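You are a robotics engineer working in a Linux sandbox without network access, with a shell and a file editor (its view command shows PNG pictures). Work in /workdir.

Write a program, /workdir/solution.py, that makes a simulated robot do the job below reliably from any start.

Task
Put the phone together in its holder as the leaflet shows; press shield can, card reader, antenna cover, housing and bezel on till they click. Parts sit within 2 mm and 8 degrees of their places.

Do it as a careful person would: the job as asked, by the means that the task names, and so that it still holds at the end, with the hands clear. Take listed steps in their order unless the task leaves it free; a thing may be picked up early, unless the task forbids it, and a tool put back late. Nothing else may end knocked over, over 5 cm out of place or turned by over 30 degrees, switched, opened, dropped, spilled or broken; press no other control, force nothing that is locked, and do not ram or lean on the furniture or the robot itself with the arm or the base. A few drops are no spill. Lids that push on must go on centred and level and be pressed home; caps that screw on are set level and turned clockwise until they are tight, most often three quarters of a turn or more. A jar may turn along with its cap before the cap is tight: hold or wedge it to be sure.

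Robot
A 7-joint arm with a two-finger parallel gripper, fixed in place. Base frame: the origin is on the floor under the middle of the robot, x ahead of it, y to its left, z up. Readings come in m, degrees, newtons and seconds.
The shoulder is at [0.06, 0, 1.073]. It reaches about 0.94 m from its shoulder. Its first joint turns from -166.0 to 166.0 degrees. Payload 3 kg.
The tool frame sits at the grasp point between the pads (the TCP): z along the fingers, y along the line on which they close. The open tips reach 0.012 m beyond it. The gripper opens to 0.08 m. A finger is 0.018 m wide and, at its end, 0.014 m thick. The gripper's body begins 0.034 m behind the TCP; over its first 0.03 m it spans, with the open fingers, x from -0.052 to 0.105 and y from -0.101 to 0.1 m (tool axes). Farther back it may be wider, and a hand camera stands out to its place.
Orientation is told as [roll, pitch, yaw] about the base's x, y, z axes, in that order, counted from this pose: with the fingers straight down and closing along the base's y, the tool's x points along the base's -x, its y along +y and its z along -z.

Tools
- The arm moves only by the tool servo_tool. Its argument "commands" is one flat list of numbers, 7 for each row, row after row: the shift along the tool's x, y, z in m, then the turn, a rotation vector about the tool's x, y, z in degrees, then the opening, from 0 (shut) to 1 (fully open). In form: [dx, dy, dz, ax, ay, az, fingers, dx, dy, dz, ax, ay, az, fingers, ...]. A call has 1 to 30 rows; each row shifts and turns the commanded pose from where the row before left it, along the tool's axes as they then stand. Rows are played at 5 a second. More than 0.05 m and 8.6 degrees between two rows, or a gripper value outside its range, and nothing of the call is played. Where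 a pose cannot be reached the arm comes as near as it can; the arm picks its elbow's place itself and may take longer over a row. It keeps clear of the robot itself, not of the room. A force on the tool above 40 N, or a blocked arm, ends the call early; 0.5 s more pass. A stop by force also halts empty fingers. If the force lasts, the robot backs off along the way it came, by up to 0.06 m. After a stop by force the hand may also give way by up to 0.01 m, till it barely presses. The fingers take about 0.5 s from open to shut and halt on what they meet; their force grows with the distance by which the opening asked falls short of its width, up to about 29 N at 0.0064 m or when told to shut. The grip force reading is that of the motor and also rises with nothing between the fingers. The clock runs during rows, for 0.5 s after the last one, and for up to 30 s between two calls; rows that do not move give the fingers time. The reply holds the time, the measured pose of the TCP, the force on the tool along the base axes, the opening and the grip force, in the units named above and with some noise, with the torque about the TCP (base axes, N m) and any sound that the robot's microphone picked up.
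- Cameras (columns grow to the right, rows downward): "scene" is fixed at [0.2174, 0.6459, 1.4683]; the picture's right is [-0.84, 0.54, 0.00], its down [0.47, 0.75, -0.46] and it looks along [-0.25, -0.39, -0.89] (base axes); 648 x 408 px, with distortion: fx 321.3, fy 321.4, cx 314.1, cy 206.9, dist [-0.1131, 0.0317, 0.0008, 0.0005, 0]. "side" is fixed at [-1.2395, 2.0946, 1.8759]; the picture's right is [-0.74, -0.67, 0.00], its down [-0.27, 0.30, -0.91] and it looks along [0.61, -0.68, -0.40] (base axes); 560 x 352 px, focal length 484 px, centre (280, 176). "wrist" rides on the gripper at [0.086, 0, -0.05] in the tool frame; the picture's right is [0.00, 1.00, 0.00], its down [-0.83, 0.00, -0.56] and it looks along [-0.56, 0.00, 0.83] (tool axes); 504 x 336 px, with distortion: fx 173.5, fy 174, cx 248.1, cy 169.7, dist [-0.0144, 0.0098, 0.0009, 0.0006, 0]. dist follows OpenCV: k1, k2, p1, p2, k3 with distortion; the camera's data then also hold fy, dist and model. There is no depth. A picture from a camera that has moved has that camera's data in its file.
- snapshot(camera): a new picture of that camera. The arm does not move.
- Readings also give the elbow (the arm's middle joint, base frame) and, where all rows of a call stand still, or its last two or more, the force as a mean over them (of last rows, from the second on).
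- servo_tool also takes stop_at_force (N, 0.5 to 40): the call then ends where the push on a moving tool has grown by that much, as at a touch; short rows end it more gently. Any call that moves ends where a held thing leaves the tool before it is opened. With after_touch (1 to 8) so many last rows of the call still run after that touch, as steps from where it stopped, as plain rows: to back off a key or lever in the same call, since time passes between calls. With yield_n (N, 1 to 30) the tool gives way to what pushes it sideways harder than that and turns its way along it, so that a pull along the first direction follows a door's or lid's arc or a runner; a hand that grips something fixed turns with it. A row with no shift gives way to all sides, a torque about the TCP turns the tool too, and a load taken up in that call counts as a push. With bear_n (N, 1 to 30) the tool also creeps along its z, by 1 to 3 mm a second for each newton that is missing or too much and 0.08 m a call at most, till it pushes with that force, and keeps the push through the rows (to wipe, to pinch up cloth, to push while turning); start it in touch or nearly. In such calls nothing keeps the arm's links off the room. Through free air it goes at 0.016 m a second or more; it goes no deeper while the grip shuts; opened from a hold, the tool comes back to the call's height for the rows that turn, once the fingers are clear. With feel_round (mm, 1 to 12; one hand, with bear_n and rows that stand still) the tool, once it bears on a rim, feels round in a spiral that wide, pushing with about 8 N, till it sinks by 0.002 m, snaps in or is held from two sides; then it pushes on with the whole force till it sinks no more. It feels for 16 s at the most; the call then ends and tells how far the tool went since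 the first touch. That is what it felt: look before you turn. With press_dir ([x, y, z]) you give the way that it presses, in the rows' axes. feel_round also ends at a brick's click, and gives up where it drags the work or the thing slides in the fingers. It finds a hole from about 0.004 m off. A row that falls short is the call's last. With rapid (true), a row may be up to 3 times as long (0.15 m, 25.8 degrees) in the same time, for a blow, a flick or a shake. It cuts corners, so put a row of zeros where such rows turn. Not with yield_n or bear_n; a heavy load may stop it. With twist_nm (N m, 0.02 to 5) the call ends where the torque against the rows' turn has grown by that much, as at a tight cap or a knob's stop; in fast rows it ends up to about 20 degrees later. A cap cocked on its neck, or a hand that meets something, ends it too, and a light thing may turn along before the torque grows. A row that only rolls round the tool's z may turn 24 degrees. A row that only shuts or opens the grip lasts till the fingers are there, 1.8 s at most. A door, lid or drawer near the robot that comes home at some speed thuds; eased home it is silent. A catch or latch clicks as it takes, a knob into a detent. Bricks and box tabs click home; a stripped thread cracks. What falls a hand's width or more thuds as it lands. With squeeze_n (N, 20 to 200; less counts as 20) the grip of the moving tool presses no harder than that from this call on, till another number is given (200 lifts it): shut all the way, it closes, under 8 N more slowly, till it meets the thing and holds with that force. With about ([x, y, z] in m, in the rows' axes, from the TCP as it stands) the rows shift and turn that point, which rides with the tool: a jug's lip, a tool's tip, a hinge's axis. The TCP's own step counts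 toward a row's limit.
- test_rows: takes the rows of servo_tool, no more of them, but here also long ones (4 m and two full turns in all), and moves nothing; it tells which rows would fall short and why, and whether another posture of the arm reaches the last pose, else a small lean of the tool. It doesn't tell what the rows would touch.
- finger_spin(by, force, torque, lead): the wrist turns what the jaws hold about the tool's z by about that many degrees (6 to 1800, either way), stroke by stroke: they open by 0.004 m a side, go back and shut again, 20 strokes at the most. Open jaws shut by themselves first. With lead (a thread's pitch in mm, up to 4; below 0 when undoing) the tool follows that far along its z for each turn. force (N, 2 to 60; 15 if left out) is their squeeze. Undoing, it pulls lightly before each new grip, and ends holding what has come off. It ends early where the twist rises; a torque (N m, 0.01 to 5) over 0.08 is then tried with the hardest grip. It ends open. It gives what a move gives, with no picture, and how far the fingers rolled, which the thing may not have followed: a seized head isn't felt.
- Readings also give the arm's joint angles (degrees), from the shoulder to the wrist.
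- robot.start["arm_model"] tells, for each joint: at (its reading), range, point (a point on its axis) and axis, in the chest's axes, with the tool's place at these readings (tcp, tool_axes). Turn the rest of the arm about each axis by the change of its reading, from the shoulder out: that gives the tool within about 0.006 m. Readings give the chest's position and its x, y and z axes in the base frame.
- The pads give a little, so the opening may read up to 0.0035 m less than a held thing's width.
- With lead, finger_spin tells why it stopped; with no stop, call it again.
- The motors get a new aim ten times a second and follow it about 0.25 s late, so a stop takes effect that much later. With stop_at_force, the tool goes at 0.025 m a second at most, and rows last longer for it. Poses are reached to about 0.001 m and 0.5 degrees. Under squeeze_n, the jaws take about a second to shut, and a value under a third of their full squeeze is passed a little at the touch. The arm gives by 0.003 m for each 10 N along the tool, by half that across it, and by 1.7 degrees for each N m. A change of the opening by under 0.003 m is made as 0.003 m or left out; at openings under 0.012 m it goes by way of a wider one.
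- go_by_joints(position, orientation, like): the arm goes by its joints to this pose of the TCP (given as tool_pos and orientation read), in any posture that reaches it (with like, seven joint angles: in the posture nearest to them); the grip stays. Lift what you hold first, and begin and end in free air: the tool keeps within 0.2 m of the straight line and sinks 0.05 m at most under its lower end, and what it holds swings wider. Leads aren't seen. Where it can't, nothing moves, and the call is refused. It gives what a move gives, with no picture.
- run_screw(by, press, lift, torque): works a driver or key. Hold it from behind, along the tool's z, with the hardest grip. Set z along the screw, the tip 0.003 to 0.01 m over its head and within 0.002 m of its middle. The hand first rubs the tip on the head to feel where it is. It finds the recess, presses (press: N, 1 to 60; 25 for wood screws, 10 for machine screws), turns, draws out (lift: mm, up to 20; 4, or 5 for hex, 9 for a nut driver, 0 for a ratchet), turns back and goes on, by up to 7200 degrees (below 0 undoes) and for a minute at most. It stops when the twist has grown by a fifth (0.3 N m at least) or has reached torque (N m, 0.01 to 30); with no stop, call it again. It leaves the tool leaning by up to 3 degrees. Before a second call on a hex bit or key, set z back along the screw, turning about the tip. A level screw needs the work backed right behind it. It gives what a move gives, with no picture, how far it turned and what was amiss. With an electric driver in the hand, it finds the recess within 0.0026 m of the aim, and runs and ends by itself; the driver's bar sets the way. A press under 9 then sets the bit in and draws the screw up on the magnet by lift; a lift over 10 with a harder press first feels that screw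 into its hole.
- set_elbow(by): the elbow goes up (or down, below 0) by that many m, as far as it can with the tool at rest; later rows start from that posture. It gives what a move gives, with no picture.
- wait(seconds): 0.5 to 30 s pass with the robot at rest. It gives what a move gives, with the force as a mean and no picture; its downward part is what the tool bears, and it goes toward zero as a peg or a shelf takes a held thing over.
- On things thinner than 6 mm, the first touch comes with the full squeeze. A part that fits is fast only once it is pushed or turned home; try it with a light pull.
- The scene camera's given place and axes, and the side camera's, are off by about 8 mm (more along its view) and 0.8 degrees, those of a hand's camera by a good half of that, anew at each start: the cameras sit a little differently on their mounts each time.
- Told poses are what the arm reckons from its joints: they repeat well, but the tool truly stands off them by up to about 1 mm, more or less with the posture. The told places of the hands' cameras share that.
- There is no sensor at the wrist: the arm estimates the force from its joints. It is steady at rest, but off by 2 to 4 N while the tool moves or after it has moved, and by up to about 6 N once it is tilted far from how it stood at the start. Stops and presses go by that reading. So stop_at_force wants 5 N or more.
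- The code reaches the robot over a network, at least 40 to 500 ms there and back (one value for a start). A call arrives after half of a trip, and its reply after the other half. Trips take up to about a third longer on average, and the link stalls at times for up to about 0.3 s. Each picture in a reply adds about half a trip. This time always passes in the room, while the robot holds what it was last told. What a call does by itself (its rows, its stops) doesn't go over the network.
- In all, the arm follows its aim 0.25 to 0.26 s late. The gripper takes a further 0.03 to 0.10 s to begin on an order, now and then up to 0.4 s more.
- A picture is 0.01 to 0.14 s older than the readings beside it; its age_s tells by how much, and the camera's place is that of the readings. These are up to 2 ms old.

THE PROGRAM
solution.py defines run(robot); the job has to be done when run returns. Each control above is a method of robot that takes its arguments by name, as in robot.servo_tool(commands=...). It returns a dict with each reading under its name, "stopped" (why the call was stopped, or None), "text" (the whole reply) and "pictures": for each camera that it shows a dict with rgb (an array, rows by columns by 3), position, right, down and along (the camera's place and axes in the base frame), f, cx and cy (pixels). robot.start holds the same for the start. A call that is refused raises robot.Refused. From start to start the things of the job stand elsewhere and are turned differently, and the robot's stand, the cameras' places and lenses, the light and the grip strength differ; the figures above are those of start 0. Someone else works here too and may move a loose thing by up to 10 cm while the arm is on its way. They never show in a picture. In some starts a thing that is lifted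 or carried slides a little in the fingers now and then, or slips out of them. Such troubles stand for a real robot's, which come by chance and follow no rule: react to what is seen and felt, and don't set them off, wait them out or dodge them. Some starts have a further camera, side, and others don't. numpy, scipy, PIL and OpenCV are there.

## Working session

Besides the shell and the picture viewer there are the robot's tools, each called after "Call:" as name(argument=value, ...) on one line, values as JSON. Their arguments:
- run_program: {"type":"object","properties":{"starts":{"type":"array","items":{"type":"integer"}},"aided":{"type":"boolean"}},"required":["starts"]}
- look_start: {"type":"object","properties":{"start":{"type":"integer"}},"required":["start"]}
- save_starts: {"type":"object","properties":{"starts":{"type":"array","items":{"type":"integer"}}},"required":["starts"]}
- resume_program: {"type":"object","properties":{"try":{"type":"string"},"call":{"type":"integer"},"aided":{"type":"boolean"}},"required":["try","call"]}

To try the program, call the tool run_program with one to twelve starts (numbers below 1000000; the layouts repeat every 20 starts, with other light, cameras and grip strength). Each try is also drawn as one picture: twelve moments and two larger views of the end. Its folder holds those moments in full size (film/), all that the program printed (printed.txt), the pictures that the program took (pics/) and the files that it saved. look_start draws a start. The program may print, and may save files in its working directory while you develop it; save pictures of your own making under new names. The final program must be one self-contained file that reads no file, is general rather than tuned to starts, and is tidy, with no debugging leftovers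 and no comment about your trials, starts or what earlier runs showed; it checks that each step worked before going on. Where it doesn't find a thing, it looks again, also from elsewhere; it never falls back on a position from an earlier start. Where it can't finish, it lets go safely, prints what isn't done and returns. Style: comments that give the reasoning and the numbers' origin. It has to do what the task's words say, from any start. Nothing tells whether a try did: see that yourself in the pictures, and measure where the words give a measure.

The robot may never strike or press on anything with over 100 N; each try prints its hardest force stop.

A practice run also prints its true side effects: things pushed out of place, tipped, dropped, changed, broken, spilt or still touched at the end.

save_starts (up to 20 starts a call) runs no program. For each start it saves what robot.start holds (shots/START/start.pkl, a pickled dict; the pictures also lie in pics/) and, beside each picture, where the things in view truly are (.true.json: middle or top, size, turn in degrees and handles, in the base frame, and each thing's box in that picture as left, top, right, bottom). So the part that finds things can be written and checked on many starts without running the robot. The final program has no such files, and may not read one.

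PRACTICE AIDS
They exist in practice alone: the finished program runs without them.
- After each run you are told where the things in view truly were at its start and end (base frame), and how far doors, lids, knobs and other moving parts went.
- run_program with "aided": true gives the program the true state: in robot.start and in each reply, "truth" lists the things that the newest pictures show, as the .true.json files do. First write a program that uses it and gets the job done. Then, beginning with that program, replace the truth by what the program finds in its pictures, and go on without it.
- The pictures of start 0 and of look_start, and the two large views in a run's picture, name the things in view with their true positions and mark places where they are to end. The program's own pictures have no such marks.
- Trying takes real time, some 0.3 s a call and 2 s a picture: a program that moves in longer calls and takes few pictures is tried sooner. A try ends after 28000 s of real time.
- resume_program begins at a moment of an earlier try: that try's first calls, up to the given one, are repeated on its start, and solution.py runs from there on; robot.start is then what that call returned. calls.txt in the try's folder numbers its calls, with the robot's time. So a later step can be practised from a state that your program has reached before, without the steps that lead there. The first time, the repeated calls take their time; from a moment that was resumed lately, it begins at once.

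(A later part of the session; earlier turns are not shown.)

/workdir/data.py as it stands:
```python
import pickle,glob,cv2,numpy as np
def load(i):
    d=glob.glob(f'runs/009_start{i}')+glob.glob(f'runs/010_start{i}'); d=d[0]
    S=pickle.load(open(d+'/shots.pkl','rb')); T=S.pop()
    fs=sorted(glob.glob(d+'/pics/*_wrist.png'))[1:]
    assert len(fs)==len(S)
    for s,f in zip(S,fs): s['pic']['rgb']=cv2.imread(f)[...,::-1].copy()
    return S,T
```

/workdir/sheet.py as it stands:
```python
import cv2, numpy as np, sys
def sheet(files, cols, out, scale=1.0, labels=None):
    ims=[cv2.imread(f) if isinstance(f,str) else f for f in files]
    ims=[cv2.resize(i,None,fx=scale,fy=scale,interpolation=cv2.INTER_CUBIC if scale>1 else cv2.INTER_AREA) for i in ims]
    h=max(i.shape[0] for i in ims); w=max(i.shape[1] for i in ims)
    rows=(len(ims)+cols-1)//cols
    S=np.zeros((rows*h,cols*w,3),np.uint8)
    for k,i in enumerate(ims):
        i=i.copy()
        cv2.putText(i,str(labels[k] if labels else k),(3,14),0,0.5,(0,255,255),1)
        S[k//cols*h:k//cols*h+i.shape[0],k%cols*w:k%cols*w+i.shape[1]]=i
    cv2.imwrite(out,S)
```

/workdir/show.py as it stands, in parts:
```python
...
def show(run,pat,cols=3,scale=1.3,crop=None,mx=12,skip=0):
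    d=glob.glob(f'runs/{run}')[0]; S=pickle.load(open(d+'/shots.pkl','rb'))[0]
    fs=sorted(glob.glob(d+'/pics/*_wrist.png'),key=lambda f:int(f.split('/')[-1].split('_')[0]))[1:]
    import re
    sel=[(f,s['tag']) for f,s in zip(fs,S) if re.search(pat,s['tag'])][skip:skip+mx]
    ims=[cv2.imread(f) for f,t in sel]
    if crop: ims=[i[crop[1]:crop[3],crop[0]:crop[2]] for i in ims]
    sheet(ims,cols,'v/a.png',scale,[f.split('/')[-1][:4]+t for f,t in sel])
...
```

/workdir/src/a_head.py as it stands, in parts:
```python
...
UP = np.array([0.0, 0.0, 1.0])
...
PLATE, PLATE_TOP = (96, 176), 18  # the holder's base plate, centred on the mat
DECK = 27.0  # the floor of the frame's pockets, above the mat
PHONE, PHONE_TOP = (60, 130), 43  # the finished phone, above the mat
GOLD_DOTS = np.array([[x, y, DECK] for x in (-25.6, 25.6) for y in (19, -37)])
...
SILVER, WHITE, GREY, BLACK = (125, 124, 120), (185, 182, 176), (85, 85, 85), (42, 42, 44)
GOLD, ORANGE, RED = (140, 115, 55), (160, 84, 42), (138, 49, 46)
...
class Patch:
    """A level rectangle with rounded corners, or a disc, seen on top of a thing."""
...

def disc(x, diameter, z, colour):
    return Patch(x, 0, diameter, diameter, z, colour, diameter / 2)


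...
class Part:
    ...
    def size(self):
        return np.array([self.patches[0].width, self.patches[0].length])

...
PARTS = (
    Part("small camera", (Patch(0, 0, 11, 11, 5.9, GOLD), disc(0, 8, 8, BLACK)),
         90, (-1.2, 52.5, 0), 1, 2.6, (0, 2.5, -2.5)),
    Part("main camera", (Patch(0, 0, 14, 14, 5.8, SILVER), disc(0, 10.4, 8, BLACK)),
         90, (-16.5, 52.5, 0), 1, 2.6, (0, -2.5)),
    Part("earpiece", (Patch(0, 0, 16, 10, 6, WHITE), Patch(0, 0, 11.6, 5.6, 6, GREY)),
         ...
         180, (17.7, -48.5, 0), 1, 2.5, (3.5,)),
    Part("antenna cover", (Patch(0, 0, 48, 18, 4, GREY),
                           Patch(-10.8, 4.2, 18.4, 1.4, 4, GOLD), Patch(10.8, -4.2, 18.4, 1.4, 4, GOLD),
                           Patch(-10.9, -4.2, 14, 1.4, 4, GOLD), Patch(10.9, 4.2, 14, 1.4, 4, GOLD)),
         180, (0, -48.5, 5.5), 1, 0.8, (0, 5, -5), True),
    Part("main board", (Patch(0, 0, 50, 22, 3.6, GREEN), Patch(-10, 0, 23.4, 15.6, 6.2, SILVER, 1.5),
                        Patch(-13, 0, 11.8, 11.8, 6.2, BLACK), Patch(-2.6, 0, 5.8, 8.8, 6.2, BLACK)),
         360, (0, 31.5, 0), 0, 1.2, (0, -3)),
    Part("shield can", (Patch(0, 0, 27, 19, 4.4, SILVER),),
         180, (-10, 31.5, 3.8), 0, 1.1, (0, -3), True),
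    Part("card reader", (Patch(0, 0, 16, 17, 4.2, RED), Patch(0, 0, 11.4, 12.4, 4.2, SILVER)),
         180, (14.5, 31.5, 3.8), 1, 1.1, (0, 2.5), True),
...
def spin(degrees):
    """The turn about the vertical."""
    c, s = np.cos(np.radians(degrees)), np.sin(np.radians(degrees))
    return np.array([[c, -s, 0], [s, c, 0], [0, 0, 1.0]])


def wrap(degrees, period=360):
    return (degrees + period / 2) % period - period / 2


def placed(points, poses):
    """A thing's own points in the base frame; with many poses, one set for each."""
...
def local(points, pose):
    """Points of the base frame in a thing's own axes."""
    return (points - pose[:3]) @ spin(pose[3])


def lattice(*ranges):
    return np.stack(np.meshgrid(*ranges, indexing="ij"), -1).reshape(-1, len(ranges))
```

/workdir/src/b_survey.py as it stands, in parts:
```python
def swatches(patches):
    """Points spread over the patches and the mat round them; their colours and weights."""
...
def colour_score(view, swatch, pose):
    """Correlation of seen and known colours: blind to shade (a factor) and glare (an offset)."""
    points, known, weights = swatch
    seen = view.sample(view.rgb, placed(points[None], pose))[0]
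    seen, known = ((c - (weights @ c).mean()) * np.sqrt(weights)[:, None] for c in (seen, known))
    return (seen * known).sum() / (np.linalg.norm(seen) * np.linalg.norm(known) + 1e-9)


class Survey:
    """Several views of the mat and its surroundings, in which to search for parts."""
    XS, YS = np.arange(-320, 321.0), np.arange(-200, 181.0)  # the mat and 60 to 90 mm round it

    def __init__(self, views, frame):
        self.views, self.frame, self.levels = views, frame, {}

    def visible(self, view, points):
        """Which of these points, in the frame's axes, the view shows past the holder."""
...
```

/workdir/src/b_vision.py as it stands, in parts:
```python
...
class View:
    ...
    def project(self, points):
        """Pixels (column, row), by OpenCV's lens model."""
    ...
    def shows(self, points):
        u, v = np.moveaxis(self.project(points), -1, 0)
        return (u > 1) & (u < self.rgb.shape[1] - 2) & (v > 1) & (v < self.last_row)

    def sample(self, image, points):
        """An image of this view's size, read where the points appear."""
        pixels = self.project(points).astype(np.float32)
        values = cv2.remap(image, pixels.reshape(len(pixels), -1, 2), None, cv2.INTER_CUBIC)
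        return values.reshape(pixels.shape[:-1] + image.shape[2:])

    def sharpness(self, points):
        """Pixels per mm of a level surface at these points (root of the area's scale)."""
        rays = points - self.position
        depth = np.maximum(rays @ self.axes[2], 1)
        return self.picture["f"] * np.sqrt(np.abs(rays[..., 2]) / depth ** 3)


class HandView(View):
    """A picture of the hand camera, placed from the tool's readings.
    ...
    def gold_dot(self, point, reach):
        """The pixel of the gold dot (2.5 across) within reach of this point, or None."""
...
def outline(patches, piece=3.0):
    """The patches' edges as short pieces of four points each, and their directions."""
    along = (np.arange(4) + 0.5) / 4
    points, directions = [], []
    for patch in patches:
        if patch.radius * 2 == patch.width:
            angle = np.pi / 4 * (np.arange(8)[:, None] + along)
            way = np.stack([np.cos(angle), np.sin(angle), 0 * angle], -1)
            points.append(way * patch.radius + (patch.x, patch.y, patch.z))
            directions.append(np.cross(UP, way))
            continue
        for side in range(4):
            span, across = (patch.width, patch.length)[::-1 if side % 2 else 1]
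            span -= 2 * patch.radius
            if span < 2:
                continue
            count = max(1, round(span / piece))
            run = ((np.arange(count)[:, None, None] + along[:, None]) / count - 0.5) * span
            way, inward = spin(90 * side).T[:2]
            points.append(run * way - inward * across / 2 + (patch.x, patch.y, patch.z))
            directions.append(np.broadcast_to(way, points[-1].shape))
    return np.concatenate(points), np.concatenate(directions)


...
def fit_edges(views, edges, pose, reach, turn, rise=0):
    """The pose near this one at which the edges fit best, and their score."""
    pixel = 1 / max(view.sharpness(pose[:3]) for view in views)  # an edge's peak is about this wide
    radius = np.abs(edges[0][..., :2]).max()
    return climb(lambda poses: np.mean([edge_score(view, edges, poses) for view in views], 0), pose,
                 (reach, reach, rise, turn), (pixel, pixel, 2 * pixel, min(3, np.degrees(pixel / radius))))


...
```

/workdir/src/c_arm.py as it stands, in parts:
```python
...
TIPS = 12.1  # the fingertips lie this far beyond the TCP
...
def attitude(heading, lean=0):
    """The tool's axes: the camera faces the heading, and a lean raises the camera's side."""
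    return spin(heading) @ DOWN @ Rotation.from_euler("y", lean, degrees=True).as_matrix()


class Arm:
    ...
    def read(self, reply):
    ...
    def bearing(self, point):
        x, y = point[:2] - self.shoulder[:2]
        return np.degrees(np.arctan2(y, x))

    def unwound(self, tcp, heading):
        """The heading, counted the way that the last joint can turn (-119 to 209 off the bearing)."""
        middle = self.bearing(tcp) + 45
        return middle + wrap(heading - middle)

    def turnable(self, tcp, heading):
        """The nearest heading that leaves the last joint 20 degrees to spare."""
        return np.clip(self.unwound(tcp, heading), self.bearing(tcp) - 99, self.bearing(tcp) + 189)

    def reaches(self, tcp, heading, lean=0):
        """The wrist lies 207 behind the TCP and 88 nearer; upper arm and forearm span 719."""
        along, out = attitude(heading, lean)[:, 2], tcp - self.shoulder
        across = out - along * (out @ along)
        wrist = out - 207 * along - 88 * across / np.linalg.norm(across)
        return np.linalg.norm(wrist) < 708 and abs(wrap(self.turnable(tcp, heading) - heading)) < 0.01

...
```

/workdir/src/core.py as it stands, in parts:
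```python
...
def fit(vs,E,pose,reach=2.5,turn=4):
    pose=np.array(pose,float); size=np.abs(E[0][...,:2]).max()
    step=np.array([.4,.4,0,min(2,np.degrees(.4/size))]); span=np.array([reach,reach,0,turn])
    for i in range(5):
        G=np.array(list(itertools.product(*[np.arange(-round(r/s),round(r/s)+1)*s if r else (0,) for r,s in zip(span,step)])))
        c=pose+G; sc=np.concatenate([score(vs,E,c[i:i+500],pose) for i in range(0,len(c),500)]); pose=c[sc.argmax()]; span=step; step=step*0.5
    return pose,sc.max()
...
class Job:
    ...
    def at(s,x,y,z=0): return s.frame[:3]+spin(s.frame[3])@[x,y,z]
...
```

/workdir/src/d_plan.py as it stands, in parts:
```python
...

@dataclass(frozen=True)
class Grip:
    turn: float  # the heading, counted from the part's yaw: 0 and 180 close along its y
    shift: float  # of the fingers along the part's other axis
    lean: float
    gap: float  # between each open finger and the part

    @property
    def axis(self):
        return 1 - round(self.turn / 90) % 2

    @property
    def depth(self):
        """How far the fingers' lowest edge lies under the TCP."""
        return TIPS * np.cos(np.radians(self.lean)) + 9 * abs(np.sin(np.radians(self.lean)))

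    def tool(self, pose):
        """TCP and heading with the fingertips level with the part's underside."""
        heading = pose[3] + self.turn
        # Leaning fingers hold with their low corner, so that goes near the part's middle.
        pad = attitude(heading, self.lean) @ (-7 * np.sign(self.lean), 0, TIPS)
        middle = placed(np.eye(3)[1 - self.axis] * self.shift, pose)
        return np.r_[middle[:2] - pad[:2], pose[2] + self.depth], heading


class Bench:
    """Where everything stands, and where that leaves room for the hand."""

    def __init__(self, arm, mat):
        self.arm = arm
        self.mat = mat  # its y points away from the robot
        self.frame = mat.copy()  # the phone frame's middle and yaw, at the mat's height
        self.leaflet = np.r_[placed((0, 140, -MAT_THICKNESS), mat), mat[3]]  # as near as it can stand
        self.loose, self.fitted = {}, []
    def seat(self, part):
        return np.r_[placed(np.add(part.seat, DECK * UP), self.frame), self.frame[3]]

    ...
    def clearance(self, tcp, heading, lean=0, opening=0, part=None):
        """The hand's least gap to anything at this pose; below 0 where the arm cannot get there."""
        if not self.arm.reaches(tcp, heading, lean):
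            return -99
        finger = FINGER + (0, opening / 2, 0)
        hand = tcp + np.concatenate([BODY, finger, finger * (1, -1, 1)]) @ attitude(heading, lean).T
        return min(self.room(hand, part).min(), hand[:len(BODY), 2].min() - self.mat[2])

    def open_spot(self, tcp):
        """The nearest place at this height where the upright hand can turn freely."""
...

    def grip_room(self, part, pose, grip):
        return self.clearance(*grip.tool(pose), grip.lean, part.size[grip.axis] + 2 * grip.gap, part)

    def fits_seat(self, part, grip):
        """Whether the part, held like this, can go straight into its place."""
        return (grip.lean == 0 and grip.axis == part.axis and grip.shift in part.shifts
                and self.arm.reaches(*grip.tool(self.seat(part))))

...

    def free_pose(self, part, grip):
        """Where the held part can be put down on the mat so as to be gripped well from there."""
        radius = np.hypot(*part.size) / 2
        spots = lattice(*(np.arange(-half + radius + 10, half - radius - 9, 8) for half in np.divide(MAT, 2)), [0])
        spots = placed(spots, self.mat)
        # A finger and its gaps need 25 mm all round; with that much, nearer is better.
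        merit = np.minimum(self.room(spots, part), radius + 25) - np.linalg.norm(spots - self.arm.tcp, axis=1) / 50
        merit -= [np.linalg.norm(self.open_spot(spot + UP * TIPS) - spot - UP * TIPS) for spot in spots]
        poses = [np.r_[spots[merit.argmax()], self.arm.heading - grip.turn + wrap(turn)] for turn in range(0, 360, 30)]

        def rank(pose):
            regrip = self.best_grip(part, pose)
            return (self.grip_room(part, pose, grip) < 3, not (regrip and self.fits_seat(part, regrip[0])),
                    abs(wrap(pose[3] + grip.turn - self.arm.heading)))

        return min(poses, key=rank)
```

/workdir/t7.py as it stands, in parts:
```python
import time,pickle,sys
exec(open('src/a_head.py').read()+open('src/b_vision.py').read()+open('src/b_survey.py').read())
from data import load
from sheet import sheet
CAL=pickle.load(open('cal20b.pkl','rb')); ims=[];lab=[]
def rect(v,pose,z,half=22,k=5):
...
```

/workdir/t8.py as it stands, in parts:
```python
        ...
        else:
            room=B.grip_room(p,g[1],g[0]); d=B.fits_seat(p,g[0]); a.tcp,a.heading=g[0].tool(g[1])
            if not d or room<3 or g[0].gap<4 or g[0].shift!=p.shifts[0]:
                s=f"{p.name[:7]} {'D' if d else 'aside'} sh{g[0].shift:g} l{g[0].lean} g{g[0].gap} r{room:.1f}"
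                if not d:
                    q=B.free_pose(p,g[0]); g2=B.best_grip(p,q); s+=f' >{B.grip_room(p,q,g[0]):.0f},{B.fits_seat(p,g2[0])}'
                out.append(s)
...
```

```bash
cd /workdir; python - <<'E'
import re
s=open('src/c_arm.py').read()
s=s.replace('''"""The nearest heading that leaves the last joint 20 degrees to spare."""
        return np.clip(self.unwound(tcp, heading), self.bearing(tcp) - 99, self.bearing(tcp) + 189)''','''"""The nearest heading within that joint's range; at its ends the elbow helps out."""
        return np.clip(self.unwound(tcp, heading), self.bearing(tcp) - 118, self.bearing(tcp) + 200)''')
open('src/c_arm.py','w').write(s)
s=open('src/d_plan.py').read()
a=s.index('@dataclass'); b=s.index('class Bench')
s=s[:a]+'''@dataclass(frozen=True)
class Grip:
    part: Part
    turn: float  # the heading, counted from the part's yaw: 0 and 180 close along its y
    shift: float  # of the fingers from the part's middle, along the heading
    lean: float
    gap: float  # between each open finger and the part

    @property
    def span(self):
        """The part's extent along the line on which the fingers close."""
        return self.part.size @ np.abs(spin(self.turn)[:2, 1])

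    @property
    def opening(self):
        return self.span + 2 * self.gap

    def tool(self, pose):
        """TCP and heading with the fingers' lowest edge level with the part's underside."""
        heading = pose[3] + self.turn
        axes = attitude(heading, self.lean)
        # Leaning fingers hold with their low corner, so that goes near the part's middle.
        pad, corner = (axes @ (x * np.sign(self.lean), 0, TIPS) for x in (-7, -9))
        return pose[:3] + spin(heading)[:, 0] * self.shift - (pad[0], pad[1], corner[2]), heading


'''+s[b:]
a=s.index('    def grip_room'); b=s.index('    def free_pose')
s=s[:a]+'''    def grip_room(self, grip, pose):
        return self.clearance(*grip.tool(pose), grip.lean, grip.opening, grip.part)

    def seat_rank(self, grip):
        """How well the part, held like this, can go straight into its place: 0 is best, None not at all."""
        part = grip.part
        shift = spin(grip.turn)[1 - part.axis, 0] * grip.shift
        if grip.lean or wrap(grip.turn - 90 * (1 - part.axis), 180) or shift not in part.shifts:
            return None
        return part.shifts.index(shift) if self.arm.reaches(*grip.tool(self.seat(part))) else None

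    def best_grip(self, part, pose, failed=()):
        """The best grip and the pose (one of the part's look-alikes) that it counts from, or None.

        Best is one that leads straight into the seat; then square-on, upright, centred and
        roomy. A grip askew turns the part as it closes, which will do for putting it aside.
        """
        options = []
        for turn, lean, gap in itertools.product(range(0, 360, 15), (0, 12, -12, -20, 24, 30, 36), (4, 2)):
            askew = abs(wrap(turn, 90))
            # With the finger's middle over the part's end, half of the pad still holds.
            end = 5 if askew else part.size[turn // 90 % 2] / 2
            for shift in {0, end / 2, -end / 2, end, -end, *part.shifts, *np.negative(part.shifts)}:
                grip = Grip(part, turn, shift, lean, gap)
                if grip.opening > 80 or grip in failed:
                    continue
                rank = self.seat_rank(grip)
                cost = (8 + 4 * abs(shift) / end if rank is None else rank) + askew / 4 + abs(lean) / 5 + 4 - gap
                for quarter in range(0, 360, part.period):
                    turning = abs(self.arm.unwound(pose, pose[3] + quarter + turn) - self.arm.heading)
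                    options.append((cost + turning / 200, grip, pose + (0, 0, 0, quarter)))
        best, choice = np.inf, None
        for cost, grip, alike in sorted(options, key=lambda option: option[0]):
            if cost >= best:
                break
            room = self.grip_room(grip, alike)
            cost += 3 * max(0, 3.5 - room)
            if room > 1 and cost < best:
                best, choice = cost, (grip, alike)
        return choice

    def free_pose(self, grip):
        """Where the held part can be put down on the mat so as to be gripped well from there."""
        part, radius = grip.part, np.hypot(*grip.part.size) / 2
        spots = lattice(*(np.arange(-half + radius + 10, half - radius - 9, 8) for half in np.divide(MAT, 2)), [0])
        spots = placed(spots, self.mat)
        # A finger and its gaps need 25 mm all round; with that much, nearer is better.
        merit = np.minimum(self.room(spots, part), radius + 25) - np.linalg.norm(spots - self.arm.tcp, axis=1) / 50
        merit -= [np.linalg.norm(self.open_spot(spot) - spot) for spot in spots]
        poses = [np.r_[spots[i], self.arm.heading - grip.turn + turn] for i in np.argsort(-merit)[:200:10]
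                 for turn in sorted(range(-180, 180, 30), key=abs)]
        roomy = [pose for pose in poses if self.grip_room(grip, pose) > 3] or poses[:1]
        for pose in roomy[:30]:
            regrip = self.best_grip(part, pose)
            if regrip and self.seat_rank(regrip[0]) is not None:
                return pose
        return roomy[0]


'''
open('src/d_plan.py','w').write(s)
s=open('t8.py').read()
s=s.replace("B.grip_room(p,g[1],g[0]); d=B.fits_seat(p,g[0])","B.grip_room(*g); d=B.seat_rank(g[0]) is not None").replace("g[0].shift!=p.shifts[0]","B.seat_rank(g[0])").replace("B.free_pose(p,g[0])","B.free_pose(g[0])").replace("B.grip_room(p,q,g[0])","B.grip_room(g[0],q)").replace("B.fits_seat(p,g2[0])","B.seat_rank(g2[0])").replace("sh{g[0].shift:g}","t{wrap(g[0].turn,90):g} s{g[0].shift:g}").replace("'aside'","'A'")
open('t8.py','w').write(s)
E
python t8.py
```

```text
0 -18 1.9 small c A t-15 s0 l0 g4 r6.1 >8,0 | chargin A t0 s4.5 l0 g4 r4.6 >16,0
1 -27 2.3 chargin A t0 s0 l0 g4 r11.8 >11,0 | loudspe A t0 s-4.5 l0 g4 r3.3 >12,0 | haptic  A t0 s0 l0 g4 r12.7 >14,0
2 -21 2.9 main ca A t15 s0 l0 g4 r11.3 >12,0 | chargin A t0 s-4.5 l0 g4 r4.0 >14,0 | main bo A t0 s0 l0 g4 r24.0 >26,0 | shield  A t0 s0 l0 g4 r5.5 >12,0
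3 -10 3.7 main ca D t0 s-2.5 l0 g4 r3.9 | earpiec A t15 s-5 l0 g4 r4.5 >8,0 | loudspe A t0 s0 l0 g4 r7.0 >13,0 | antenna D t0 s5 l0 g2 r3.3 | main bo A t0 s0 l0 g4 r3.6 >10,0 | shield  A t0 s-3 l0 g4 r3.3 >10,0
4 -6 3.0 earpiec D t0 s0 l0 g2 r1.9 | chargin A t0 s0 l0 g4 r3.1 >15,0 | loudspe A t0 s10 l0 g4 r3.0 >13,0 | shield  A t0 s0 l0 g4 r7.7 >10,0 | pouch b A t0 s0 l0 g4 r11.1 >24,0 | camera  D t0 s5 l0 g2 r3.4
5 -19 2.4 earpiec A t0 s0 l0 g4 r23.8 >20,0 | haptic  D t0 s-3.5 l0 g2 r2.4 | main bo D t0 s0 l0 g2 r2.7 | card re A t0 s4.25 l0 g4 r4.2 >4,0
6 -23 2.6 small c A t0 s0 l36 g4 r4.5 >5,0 | main ca A t-30 s0 l30 g4 r9.1 >4,0 | antenna D t0 s5 l0 g2 r3.9 | pouch b A t0 s-13 l0 g4 r9.2 >11,0
7 -14 3.3 chargin A t0 s0 l-12 g4 r6.1 >9,0 | loudspe A t0 s0 l-12 g4 r17.3 >10,0 | haptic  A t0 s-9 l0 g2 r3.0 >15,0 | antenna A t0 s0 l0 g4 r4.4 >14,0 | shield  D t0 s-3 l0 g4 r5.9
8 -6 0.7 
9 -25 9.4 small c A t0 s0 l-12 g4 r6.9 >10,0 | main ca A t-45 s0 l0 g4 r4.6 >12,0 | earpiec A t30 s-3 l0 g4 r3.8 >6,0 | haptic  A t-30 s-2.5 l0 g4 r3.7 >17,0 | main bo A t15 s0 l0 g4 r5.0 >8,0 | shield  A t15 s0 l0 g4 r3.4 >10,0 | card re A t0 s0 l0 g4 r3.3 >10,0 | pouch b A t0 s12 l0 g4 r7.0 >11,0
10 -14 4.6 main ca A t-15 s0 l-20 g4 r3.3 >10,0 | chargin A t0 s0 l0 g4 r10.1 >9,0 | haptic  A t30 s0 l0 g4 r5.9 >13,0 | card re A t0 s0 l-12 g4 r3.3 >17,0
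11 -6 2.2 small c A t0 s0 l-12 g4 r7.4 >6,0 | card re A t15 s0 l12 g4 r3.9 >3,0 | pouch b A t0 s0 l0 g4 r11.1 >29,0
12 -24 1.3 loudspe A t0 s-3 l0 g4 r4.5 >25,0 | antenna D t0 s-5 l0 g2 r1.6
13 2 1.7 small c A t0 s0 l-12 g4 r10.5 >6,0 | chargin D t0 s-3 l0 g2 r3.5 | main bo A t0 s0 l0 g4 r7.6 >10,0
14 -21 4.9 small c A t-15 s0 l0 g4 r3.3 >9,0 | chargin A t-15 s2.5 l0 g4 r4.2 >10,0 | antenna A t15 s0 l0 g4 r3.3 >7,0 | card re A t0 s0 l-12 g4 r6.6 >18,0
15 -24 2.1 haptic  A t0 s-9 l0 g4 r6.2 >11,0 | card re A t0 s0 l0 g4 r11.6 >10,0
16 -8 1.6 small c D t0 s-2.5 l0 g4 r4.0 | camera  A t0 s0 l0 g4 r7.4 >7,0
17 -13 2.0 main ca D t0 s2.5 l0 g4 r4.0 | chargin D t0 s0 l0 g2 r3.2 | antenna A t15 s0 l0 g4 r5.9 >14,0 | shield  D t0 s3 l0 g4 r1.9 | camera  A t0 s-10 l0 g4 r2.9 >7,0
18 -21 3.3 earpiec A t15 s0 l0 g4 r3.9 >9,0 | chargin D t0 s3 l0 g4 r4.3 | loudspe A t0 s0 l0 g4 r10.6 >10,0 | main bo D t0 s-3 l0 g4 r5.7 | shield  A t30 s-2.5 l0 g4 r5.3 >8,0
19 -14 5.1 small c D t0 s-2.5 l0 g4 r3.7 | earpiec D t0 s3 l0 g4 r4.1 | haptic  A t-45 s-3.5 l0 g4 r3.7 >18,0 | main bo A t0 s0 l0 g4 r5.5 >10,0 | shield  A t0 s6.75 l-12 g4 r4.4 >10,0
```

```bash
cd /workdir; python - <<'E'
s=open('src/a_head.py').read()
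s=s.replace('''    Part("antenna cover", (Patch(0, 0, 48, 18, 4, GREY),
                           Patch(-10.8, 4.2, 18.4, 1.4, 4, GOLD), Patch(10.8, -4.2, 18.4, 1.4, 4, GOLD),
                           Patch(-10.9, -4.2, 14, 1.4, 4, GOLD), Patch(10.9, 4.2, 14, 1.4, 4, GOLD)),
''','''    Part("antenna cover", (Patch(0, 0, 48, 18, 4, GREY),
                           *(Patch(half * x, half * y, width, length, 4, GOLD, 0) for half in (1, -1)
                             for x, y, width, length in ((10.8, -4.2, 18.4, 1.3), (10.9, 4.2, 14, 1.3),
                                                         (2.3, -2.1, 1.3, 3), (17.4, 2.1, 1.3, 3)))),
''')
s=s.replace('''    Part("shield can", (Patch(0, 0, 27, 19, 4.4, SILVER),),
''','''    Part("shield can", (Patch(0, 0, 27, 19, 4.4, SILVER),
                        *(disc(x, 1.4, 4.4, GREY, y) for x in (-9, -3, 3, 9) for y in (-5, 5))),
''')
s=s.replace('''def disc(x, diameter, z, colour):
    return Patch(x, 0,''','''def disc(x, diameter, z, colour, y=0):
    return Patch(x, y,''')
s=s.replace('''    @property
    def height(self):''','''    @property
    def radius(self):
        return np.hypot(*self.size) / 2

    @property
    def height(self):''')
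open('src/a_head.py','w').write(s)

s=open('src/b_vision.py').read()
s=s.replace('''            angle = np.pi / 4 * (np.arange(8)[:, None] + along)
''','''            count = 8 if patch.width > piece else 3
            angle = 2 * np.pi / count * (np.arange(count)[:, None] + along)
''')
open('src/b_vision.py','w').write(s)

s=open('src/b_survey.py').read()
a=s.index('class Survey')
s=s[:a]+'''def overlap(part, pose, other, other_pose):
    """Whether the middle of either part lies on the other."""
    return ((np.abs(local(other_pose[:3], pose)[:2]) < part.size / 2 + 3).all()
            or (np.abs(local(pose[:3], other_pose)[:2]) < other.size / 2 + 3).all())


class Survey:
    """A level rectangle, seen in some views, in which to search for parts."""
    LIKENESS = 0.6  # of edges times colours: parts reach 0.8 to 2.5, bare mat under 0.3

    def __init__(self, views, frame, middle, half_size):
        self.views, self.frame, self.levels = views, frame, {}
        xs, ys = (np.arange(-half, half + 1.0) for half in np.round(half_size))
        self.points = placed(lattice(xs, ys, [0]).reshape(len(xs), len(ys), 3), np.r_[middle, frame[3]])

    def visible(self, view, points):
        """Which of these points the view shows past the holder."""
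        clear = view.shows(points)
        eye, points = local(view.position, self.frame), local(points, self.frame)
        for size, top in ((PLATE, PLATE_TOP), (PHONE, DECK)):
            for z in (points[..., 2:], top):
                passing = points + (eye - points) * (z - points[..., 2:]) / (eye[2] - points[..., 2:])
                clear &= (np.abs(passing[..., :2]) * 2 > size).any(-1) | (points[..., 2] > top)
        return clear

    def level(self, z):
        """A map of the edges at this height: strength times (cos, sin) of twice their angle."""
        if z not in self.levels:
            points = self.points + UP * z
            total, weights = 0, 1e-3
            for view in self.views:
                above = view.sample(view.rgb, points)
                dx, dy = cv2.Scharr(above, -1, 0, 1) / 32, cv2.Scharr(above, -1, 1, 0) / 32
                power = (dx * dx + dy * dy).sum(-1) + 1e-6
                edges = np.stack([(dx * dx - dy * dy).sum(-1), 2 * (dx * dy).sum(-1)], -1)
                weight = view.sharpness(points) ** 4 * self.visible(view, points)
                total = total + edges * (weight * np.log1p(np.sqrt(power) / 4) / power)[..., None]
                weights = weights + weight
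            self.levels[z] = (total / weights[..., None]).astype(np.float32)
        return self.levels[z]

    def peaks(self, part, cell, count=4):
        """The poses at which the part's edges match the map best, on a grid of this many mm."""
        points, directions = (a.reshape(-1, 3) for a in outline(part.patches))
        edges = cv2.blur(self.level(round(np.median(points[:, 2]) / 2) * 2), (2 * cell - 1,) * 2)[::cell, ::cell]
        best, yaws = np.zeros((2, *edges.shape[:2]), np.float32)
        radius = int(part.radius / cell) + 2
        edges = np.pad(edges, ((radius,) * 2, (radius,) * 2, (0, 0)))
        # The step moves the far corner by 1.4 cells.
        for yaw in np.linspace(0, part.period, int(part.period * radius / 80), endpoint=False):
            angle = 2 * (np.arctan2(directions[:, 1], directions[:, 0]) + np.radians(yaw + 90))
            cells = np.round(points @ spin(yaw).T / cell).astype(int) + radius
            kernel = np.zeros((2 * radius + 1, 2 * radius + 1, 2), np.float32)
            np.add.at(kernel, (cells[:, 0], cells[:, 1]), np.c_[np.cos(angle), np.sin(angle)] / len(points))
            match = cv2.matchTemplate(edges, kernel, cv2.TM_CCORR)
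            yaws[match > best] = yaw
            best = np.maximum(best, match)
        for _ in range(count):
            i, j = np.unravel_index(best.argmax(), best.shape)
            yield np.r_[self.points[i * cell, j * cell], self.frame[3] + yaws[i, j]]
            cv2.circle(best, (int(j), int(i)), 6 // cell, 0, -1)

    def judge(self, part, pose, reach):
        """The part's best pose near this one, and how much it looks like the part there."""
        edges, swatch = outline(part.patches), swatches(part.patches)
        share = [self.visible(view, placed(edges[0], pose)).mean() ** 4 * view.sharpness(pose[:3]) for view in self.views]
        views = [self.views[i] for i in np.argsort(share)[::-1][:3] if share[i] > 0.6 * max(share)]
        if not views:
            return pose, 0
        # Edges alone hardly tell a part from itself turned round, so the colours have a say.
        turns = range(0, part.period, 90 if np.ptp(part.size) < 5 else 180)
        fits = [fit_edges(views, edges, pose + (0, 0, 0, turn), reach, np.degrees(reach / part.radius)) for turn in turns]
        return max(((pose, sharp * np.mean([colour_score(view, swatch, pose) for view in views])) for pose, sharp in fits),
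                   key=lambda fit: fit[1])

    def find(self, parts, known):
        """The poses of those parts that show. Best likenesses are dealt first, and no place twice."""
        guesses = []
        for part in parts:
            cell = 1 if part.radius < 25 else 2
            guesses += [(part, *self.judge(part, pose, 1.2 * cell)) for pose in self.peaks(part, cell)]
        found = {}
        for part, pose, likeness in sorted(guesses, key=lambda guess: -guess[2]):
            taken = any(overlap(part, pose, *other) for other in {**known, **found}.items())
            if likeness > self.LIKENESS and part not in found and not taken:
                found[part] = pose
                dbg('found', part, pose, likeness)
        return found


'''
open('src/b_survey.py','w').write(s)
s=open('src/d_plan.py').read()
s=s.replace("part, radius = grip.part, np.hypot(*grip.part.size) / 2","part, radius = grip.part, grip.part.radius")
open('src/d_plan.py','w').write(s)
E
cat > t3.py <<'E'
import time,pickle,sys
exec(open('src/a_head.py').read()+open('src/b_vision.py').read()+open('src/b_survey.py').read())
from data import load
np.set_printoptions(suppress=True,linewidth=200,precision=2)
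CAL=pickle.load(open('cal20b.pkl','rb')); L={}
def dbg(k,p,q,l): L[p.name]=l
for n in eval(sys.argv[1]):
    S,T=load(n); m,fr=CAL[n]; t0=time.time(); L.clear()
    V=[HandView(s['pic'],s['p']*1000,s['R'],m) for s in S if s['tag']=='survey']
    F=Survey(V,fr,fr[:3],(290,180)).find(PARTS,{}); t1=time.time(); lo=min(L.items(),key=lambda kv:kv[1]); bad=[]; L.clear(); err=[]
    for p in PARTS:
        t=T[p.name]; true=np.array([t['centre'][0]*1000,t['centre'][1]*1000,fr[2],t['yaw']])
        ok=lambda F:p in F and np.hypot(*(F[p]-true)[:2])<2 and abs(wrap(F[p][3]-true[3],p.period))<5
        if not ok(F): bad.append(p.name+(' wrong' if p in F else ' miss'))
        s=[s for s in S if s['tag']=='close '+p.name][0]; v=HandView(s['pic'],s['p']*1000,s['R'],m)
        G=Survey([v],fr,true[:3],[p.radius+20]*2).find([p],{o:q for o,q in F.items() if o!=p})
        if not ok(G): bad.append('close '+p.name+(' wrong' if p in G else ' miss'))
    print(n,round(t1-t0),round(time.time()-t1),lo[0],round(lo[1],2),[(k,round(float(v),2)) for k,v in L.items() if v<1.1],bad,flush=True)
E
export OMP_NUM_THREADS=1; python t3.py 'range(0,10)' > o0 & python t3.py 'range(10,20)' >o1; wait; cat o0 o1
```

```text
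0 19 8 shield can 0.89 [('charging port', 1.05), ('pouch battery', 1.01), ('back housing', 0.93)] []
1 17 9 charging port 1.26 [('pouch battery', 0.79), ('back housing', 1.03)] []
2 19 9 small camera 1.08 [('pouch battery', 1.09), ('back housing', 0.88)] []
3 18 8 shield can 0.71 [('pouch battery', 0.9), ('back housing', 0.89)] []
4 17 7 small camera 1.24 [] []
5 21 8 shield can 1.53 [('pouch battery', 1.09)] []
6 23 8 shield can 1.19 [('main board', 0.86), ('back housing', 0.62)] ['small camera miss', 'close small camera miss', 'close main camera miss', 'close back housing wrong']
7 20 6 small camera 0.8 [] ['small camera wrong', 'main camera miss', 'back housing wrong']
8 20 9 shield can 0.79 [('pouch battery', 0.97), ('back housing', 0.88)] []
9 19 7 small camera 1.36 [('back housing', 0.96)] ['earpiece miss', 'close earpiece miss']
10 20 9 small camera 1.19 [('pouch battery', 0.97), ('back housing', 0.91)] []
11 20 8 shield can 0.97 [] []
12 19 8 camera bezel 1.26 [('pouch battery', 0.95), ('back housing', 0.98)] []
13 18 7 shield can 0.82 [] []
14 18 7 shield can 0.86 [('pouch battery', 1.04)] []
15 20 10 small camera 0.89 [('pouch battery', 0.98), ('back housing', 0.94)] ['small camera wrong']
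16 21 9 shield can 1.0 [('loudspeaker', 1.03), ('pouch battery', 1.0), ('back housing', 1.08)] []
17 21 9 shield can 1.01 [('pouch battery', 1.02), ('back housing', 1.06)] []
18 20 8 camera bezel 0.99 [('pouch battery', 0.98), ('back housing', 1.02)] []
19 20 6 small camera 1.36 [] []
```

```bash
cd /workdir; cat > t5.py <<'E'
import time,pickle,sys
exec(open('src/a_head.py').read()+open('src/b_vision.py').read()+open('src/b_survey.py').read())
from data import load
from sheet import sheet
np.set_printoptions(suppress=True,linewidth=200,precision=2)
CAL=pickle.load(open('cal20b.pkl','rb')); ims=[]
def dbg(*a): pass
for n,nm in [(7,'small camera'),(15,'small camera'),(7,'back housing'),(6,'small camera'),(3,'shield can'),(8,'shield can')]:
    S,T=load(n); m,fr=CAL[n]; p=[p for p in PARTS if p.name==nm][0]
    V=[HandView(s['pic'],s['p']*1000,s['R'],m) for s in S if s['tag']=='survey']
    t=T[nm]; true=np.array([t['centre'][0]*1000,t['centre'][1]*1000,fr[2],t['yaw']])
    sv=Survey(V,fr,fr[:3],(290,180)); cell=1 if p.radius<25 else 2
    print(n,nm,local(true[:3],fr))
    for q in sv.peaks(p,cell):
        r,l=sv.judge(p,q,1.2*cell); print('   ',local(q[:3],true)[:2],round(wrap(q[3]-true[3],p.period),1),local(r[:3],true)[:2],round(wrap(r[3]-true[3],p.period),1),round(l,2))
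    r,l=sv.judge(p,true,1.2); print('   T',local(r[:3],true)[:2],round(wrap(r[3]-true[3],p.period),1),round(l,2))
    if p.radius<25:
      for v in sorted(V,key=lambda v:-v.sharpness(true[:3])*v.shows(true[:3]))[:3]:
        g=np.arange(-20,20,.25); pts=lattice(g,g,[p.patches[0].z]).reshape(len(g),len(g),3)
        ims.append(np.clip(v.sample(v.rgb,placed(pts,true))*1.3,0,255).astype(np.uint8).transpose(1,0,2)[::-1,:,::-1])
sheet(ims,9,'v/a.png',1)
E
python t5.py
```

```text
7 small camera [  25.51 -118.22    0.  ]
    [-143.02  -98.3 ] -19.0 [-143.16  -98.  ] -18.6 0.18
    [-0.7  -1.36] -1.0 [-2.18 -0.92] 3.1 0.8
    [-43.26 203.67] 26.0 [-42.8 202.5] 20.7 0.49
    [-58.42 205.72] 44.0 [-58.42 205.25] -42.3 0.33
   T [-2.61  0.33] 13.5 0.61
15 small camera [137.69 114.17   0.  ]
    [-0.19 -0.3 ] -3.0 [-0.5  -0.76] 7.2 0.89
    [-212.87  263.04] -3.0 [-213.04  262.78] -9.0 0.1
    [  8.01 177.51] 15.0 [  8.84 176.87] 16.5 -0.05
    [-82.41  16.97] -12.0 [-81.39  15.84] -8.2 -0.46
   T [-0.61 -0.73] 0.4 0.9
7 back housing [-183.09   -0.14    0.  ]
    [-2.91 -1.86] -0.0 [-2.35 -0.83] 0.2 2.33
    [ -2.91 -19.86] 180.0 [ -2.35 -20.1 ] 179.9 1.12
    [-2.91  6.14] -0.0 [-2.27  0.73] 0.4 1.89
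    [-2.91 18.14] -0.0 [-2.19 18.53] -0.2 0.73
   T [-2.35 -0.73] 0.2 2.33
6 small camera [-166.14  104.26    0.  ]
    [-338.03   29.81] -7.0 [-338.55   30.64] 1.2 1.05
    [-323.27   26.99] -34.0 [-322.67   26.41] -42.6 0.64
    [-64.38 149.25] -34.0 [-63.96 149.14] -31.4 0.09
    [-39.55  -0.91] -7.0 [-39.6   -2.03] -13.8 0.49
   T [-0.33  0.6 ] 8.6 0.79
3 shield can [ 66.96 -16.02   0.  ]
    [-0.03 -0.04] 2.0 [ 0.01 -0.14] -0.2 0.71
    [137.57  69.23] 56.0 [137.5   69.72] 56.8 -0.0
    [-25.02  80.26] 51.5 [-24.98  81.47] 56.0 0.0
    [-6.35 -0.21] 2.0 [-5.72 -0.09] 0.5 0.37
   T [ 0.04 -0.1 ] 0.0 0.71
8 shield can [209.8  -85.06   0.  ]
    [ 0.52 -0.81] -1.4 [ 0.66 -0.27] 0.1 0.79
    [-113.13  -75.73] -86.9 [-113.17  -74.85] -89.2 -0.2
    [-325.81  -49.51] 21.1 [-326.24  -48.94] 21.7 -0.04
    [-357.63   35.75] 21.1 [-356.43   36.42] 20.8 -0.2
   T [ 0.67 -0.3 ] 0.4 0.79
```

View /workdir/v/a.png

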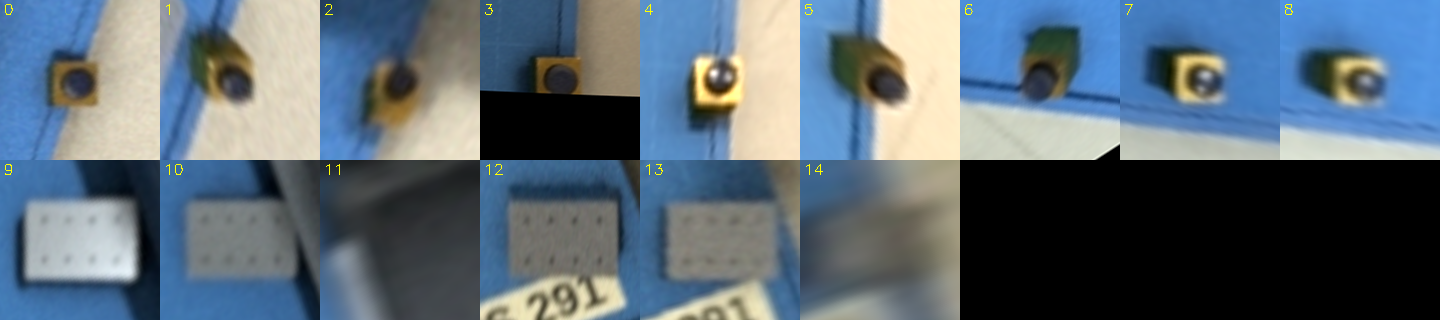

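```bash
cd /workdir; cat > t10.py <<'E'
import time,pickle,sys
exec(open('src/a_head.py').read()+open('src/b_vision.py').read()+open('src/b_survey.py').read())
from data import load
np.set_printoptions(suppress=True,linewidth=200,precision=1)
CAL=pickle.load(open('cal20b.pkl','rb'))
for n in range(20):
    S,T=load(n); m,fr=CAL[n]; E=[]
    for p in PARTS:
        t=T[p.name]; true=np.array([t['centre'][0]*1000,t['centre'][1]*1000,fr[2],t['yaw']])
        s=[s for s in S if s['tag']=='close '+p.name][0]; v=HandView(s['pic'],s['p']*1000,s['R'],m)
        q,sc=fit_edges([v],outline(p.patches),true,3,4); E.append(q[:2]-true[:2])
    f=T['phone frame']; print(n,'mount',m,'frame err',fr[:2]-np.array(f['centre'][:2])*1000,'parts med',np.median(E,0),'mad',np.median(np.abs(E-np.median(E,0)),0),'f',round(S[0]['pic']['f'],1))
    if n==7:
      for s in S:
        if s['tag']=='cal':
            v=HandView(s['pic'],s['p']*1000,s['R'],m); D=placed(GOLD_DOTS,fr); print('   ',[None if v.gold_dot(d,5) is None else (v.gold_dot(d,5)-v.project(d)).round(1).tolist() for d in D])
E
python t10.py
```

```text
0 mount [ 1.8 -1.4 -0.9 -0.5 -0.3 -0.7] frame err [-0.8 -0.6] parts med [-0.4  0.1] mad [0.3 0.2] f 173.5
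1 mount [-2.6 -2.3  0.1  0.5  0.7  0.3] frame err [ 0.3 -0.1] parts med [ 0.5 -0.6] mad [0.2 0.2] f 173.5
2 mount [ 0.9 -1.   2.1  0.3 -0.2 -0.2] frame err [ 0.3 -0.7] parts med [ 0.4 -0.7] mad [0.1 0.1] f 173.5
3 mount [-1.9  5.1 -4.4 -0.  -0.1 -0.4] frame err [ 0. -0.] parts med [0.1 0.1] mad [0.2 0.1] f 173.5
4 mount [ 6.7 -2.9 -3.8  0.3 -0.3 -0.1] frame err [-0.1 -0.8] parts med [-0.1 -0.1] mad [0.3 0.2] f 173.5
5 mount [-1.2  0.4 -1.7  0.1 -0.2 -0.1] frame err [-0.7 -0. ] parts med [-0.7  0.4] mad [0.2 0.2] f 173.5
6 mount [-4.2  1.2  9.9  0.5  0.2  0.1] frame err [-0.3 -0.2] parts med [-0.1 -0.4] mad [0.2 0.2] f 173.5
7 mount [ 4.9 -0.6 -5.8  0.2  0.3 -0.2] frame err [-1.4  0.6] parts med [-0.8  1. ] mad [0.1 0.3] f 173.5
    [[0.3, -0.1], [0.0, 0.0], None, [-0.0, -0.1]]
    [[-0.3, -0.1], None, [-0.2, -0.1], None]
    [[-0.1, -0.1], [0.2, -0.4], None, None]
    [None, None, [0.2, 0.7], [0.6, 0.5]]
    [None, [0.2, 0.1], None, [0.1, -0.0]]
    [None, None, [0.1, 0.1], [0.0, -0.1]]
    [[0.2, -0.3], [0.4, -0.2], None, None]
    [[-0.3, 0.1], None, [-0.1, -0.1], None]
    [None, [-0.7, 0.2], None, [-0.4, -0.2]]
    [[-0.0, 0.2], [-0.0, 0.1], [-0.0, 0.0], [0.1, -0.0]]
8 mount [ 1.1  0.6  4.1  0.5 -0.1 -0.2] frame err [ 0.5 -0.6] parts med [ 0.3 -0.3] mad [0.3 0.3] f 173.5
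9 mount [-1.1  4.7 -0.2  0.1  0.2  0.4] frame err [ 0.4 -0.4] parts med [-0.1  0.1] mad [0.2 0.1] f 173.5
10 mount [-2.9 -0.6 -3.6  0.2 -0.3  0.3] frame err [-0.6 -0.6] parts med [-0.8 -0.9] mad [0.2 0.4] f 173.5
11 mount [ 0.1 -2.9 -3.1  0.3  0.  -0. ] frame err [-0.2 -0.2] parts med [ 0.4 -0.2] mad [0.2 0.1] f 173.5
12 mount [ 2.6  5.5  5.6  0.4 -0.3  0. ] frame err [ 0.1 -0.3] parts med [0.1 0.1] mad [0.2 0.3] f 173.5
13 mount [ 7.5  0.8 -9.1  0.2 -0.1 -0.2] frame err [0.1 0.2] parts med [ 0.1 -0.3] mad [0.1 0.2] f 173.5
14 mount [ 4.3 -4.3 -7.5  1.  -0.2 -0. ] frame err [0.  0.7] parts med [0.1 0.5] mad [0.4 0.1] f 173.5
15 mount [-1.  -1.5  5.6  0.6 -0.4  0. ] frame err [-0.1 -0.5] parts med [-0.2  0.2] mad [0.3 0.3] f 173.5
16 mount [-0.1  0.8  2.5 -0.1 -0.2  0.3] frame err [ 0.3 -0.1] parts med [-0.2 -0.1] mad [0.2 0.3] f 173.5
17 mount [-1.  -2.5  1.3  0.2  0.4 -0.6] frame err [0.6 0.4] parts med [0.4 0.4] mad [0.2 0.2] f 173.5
18 mount [ 2.9  1.3 -1.1 -0.1 -0.6 -0.1] frame err [-0.5  1.2] parts med [-0.2  1.1] mad [0.1 0.4] f 173.5
19 mount [ 8.2  2.6 -6.5  0.4 -0.2 -0.1] frame err [-0.3 -0. ] parts med [-0.4  0.2] mad [0.3 0.2] f 173.5
```

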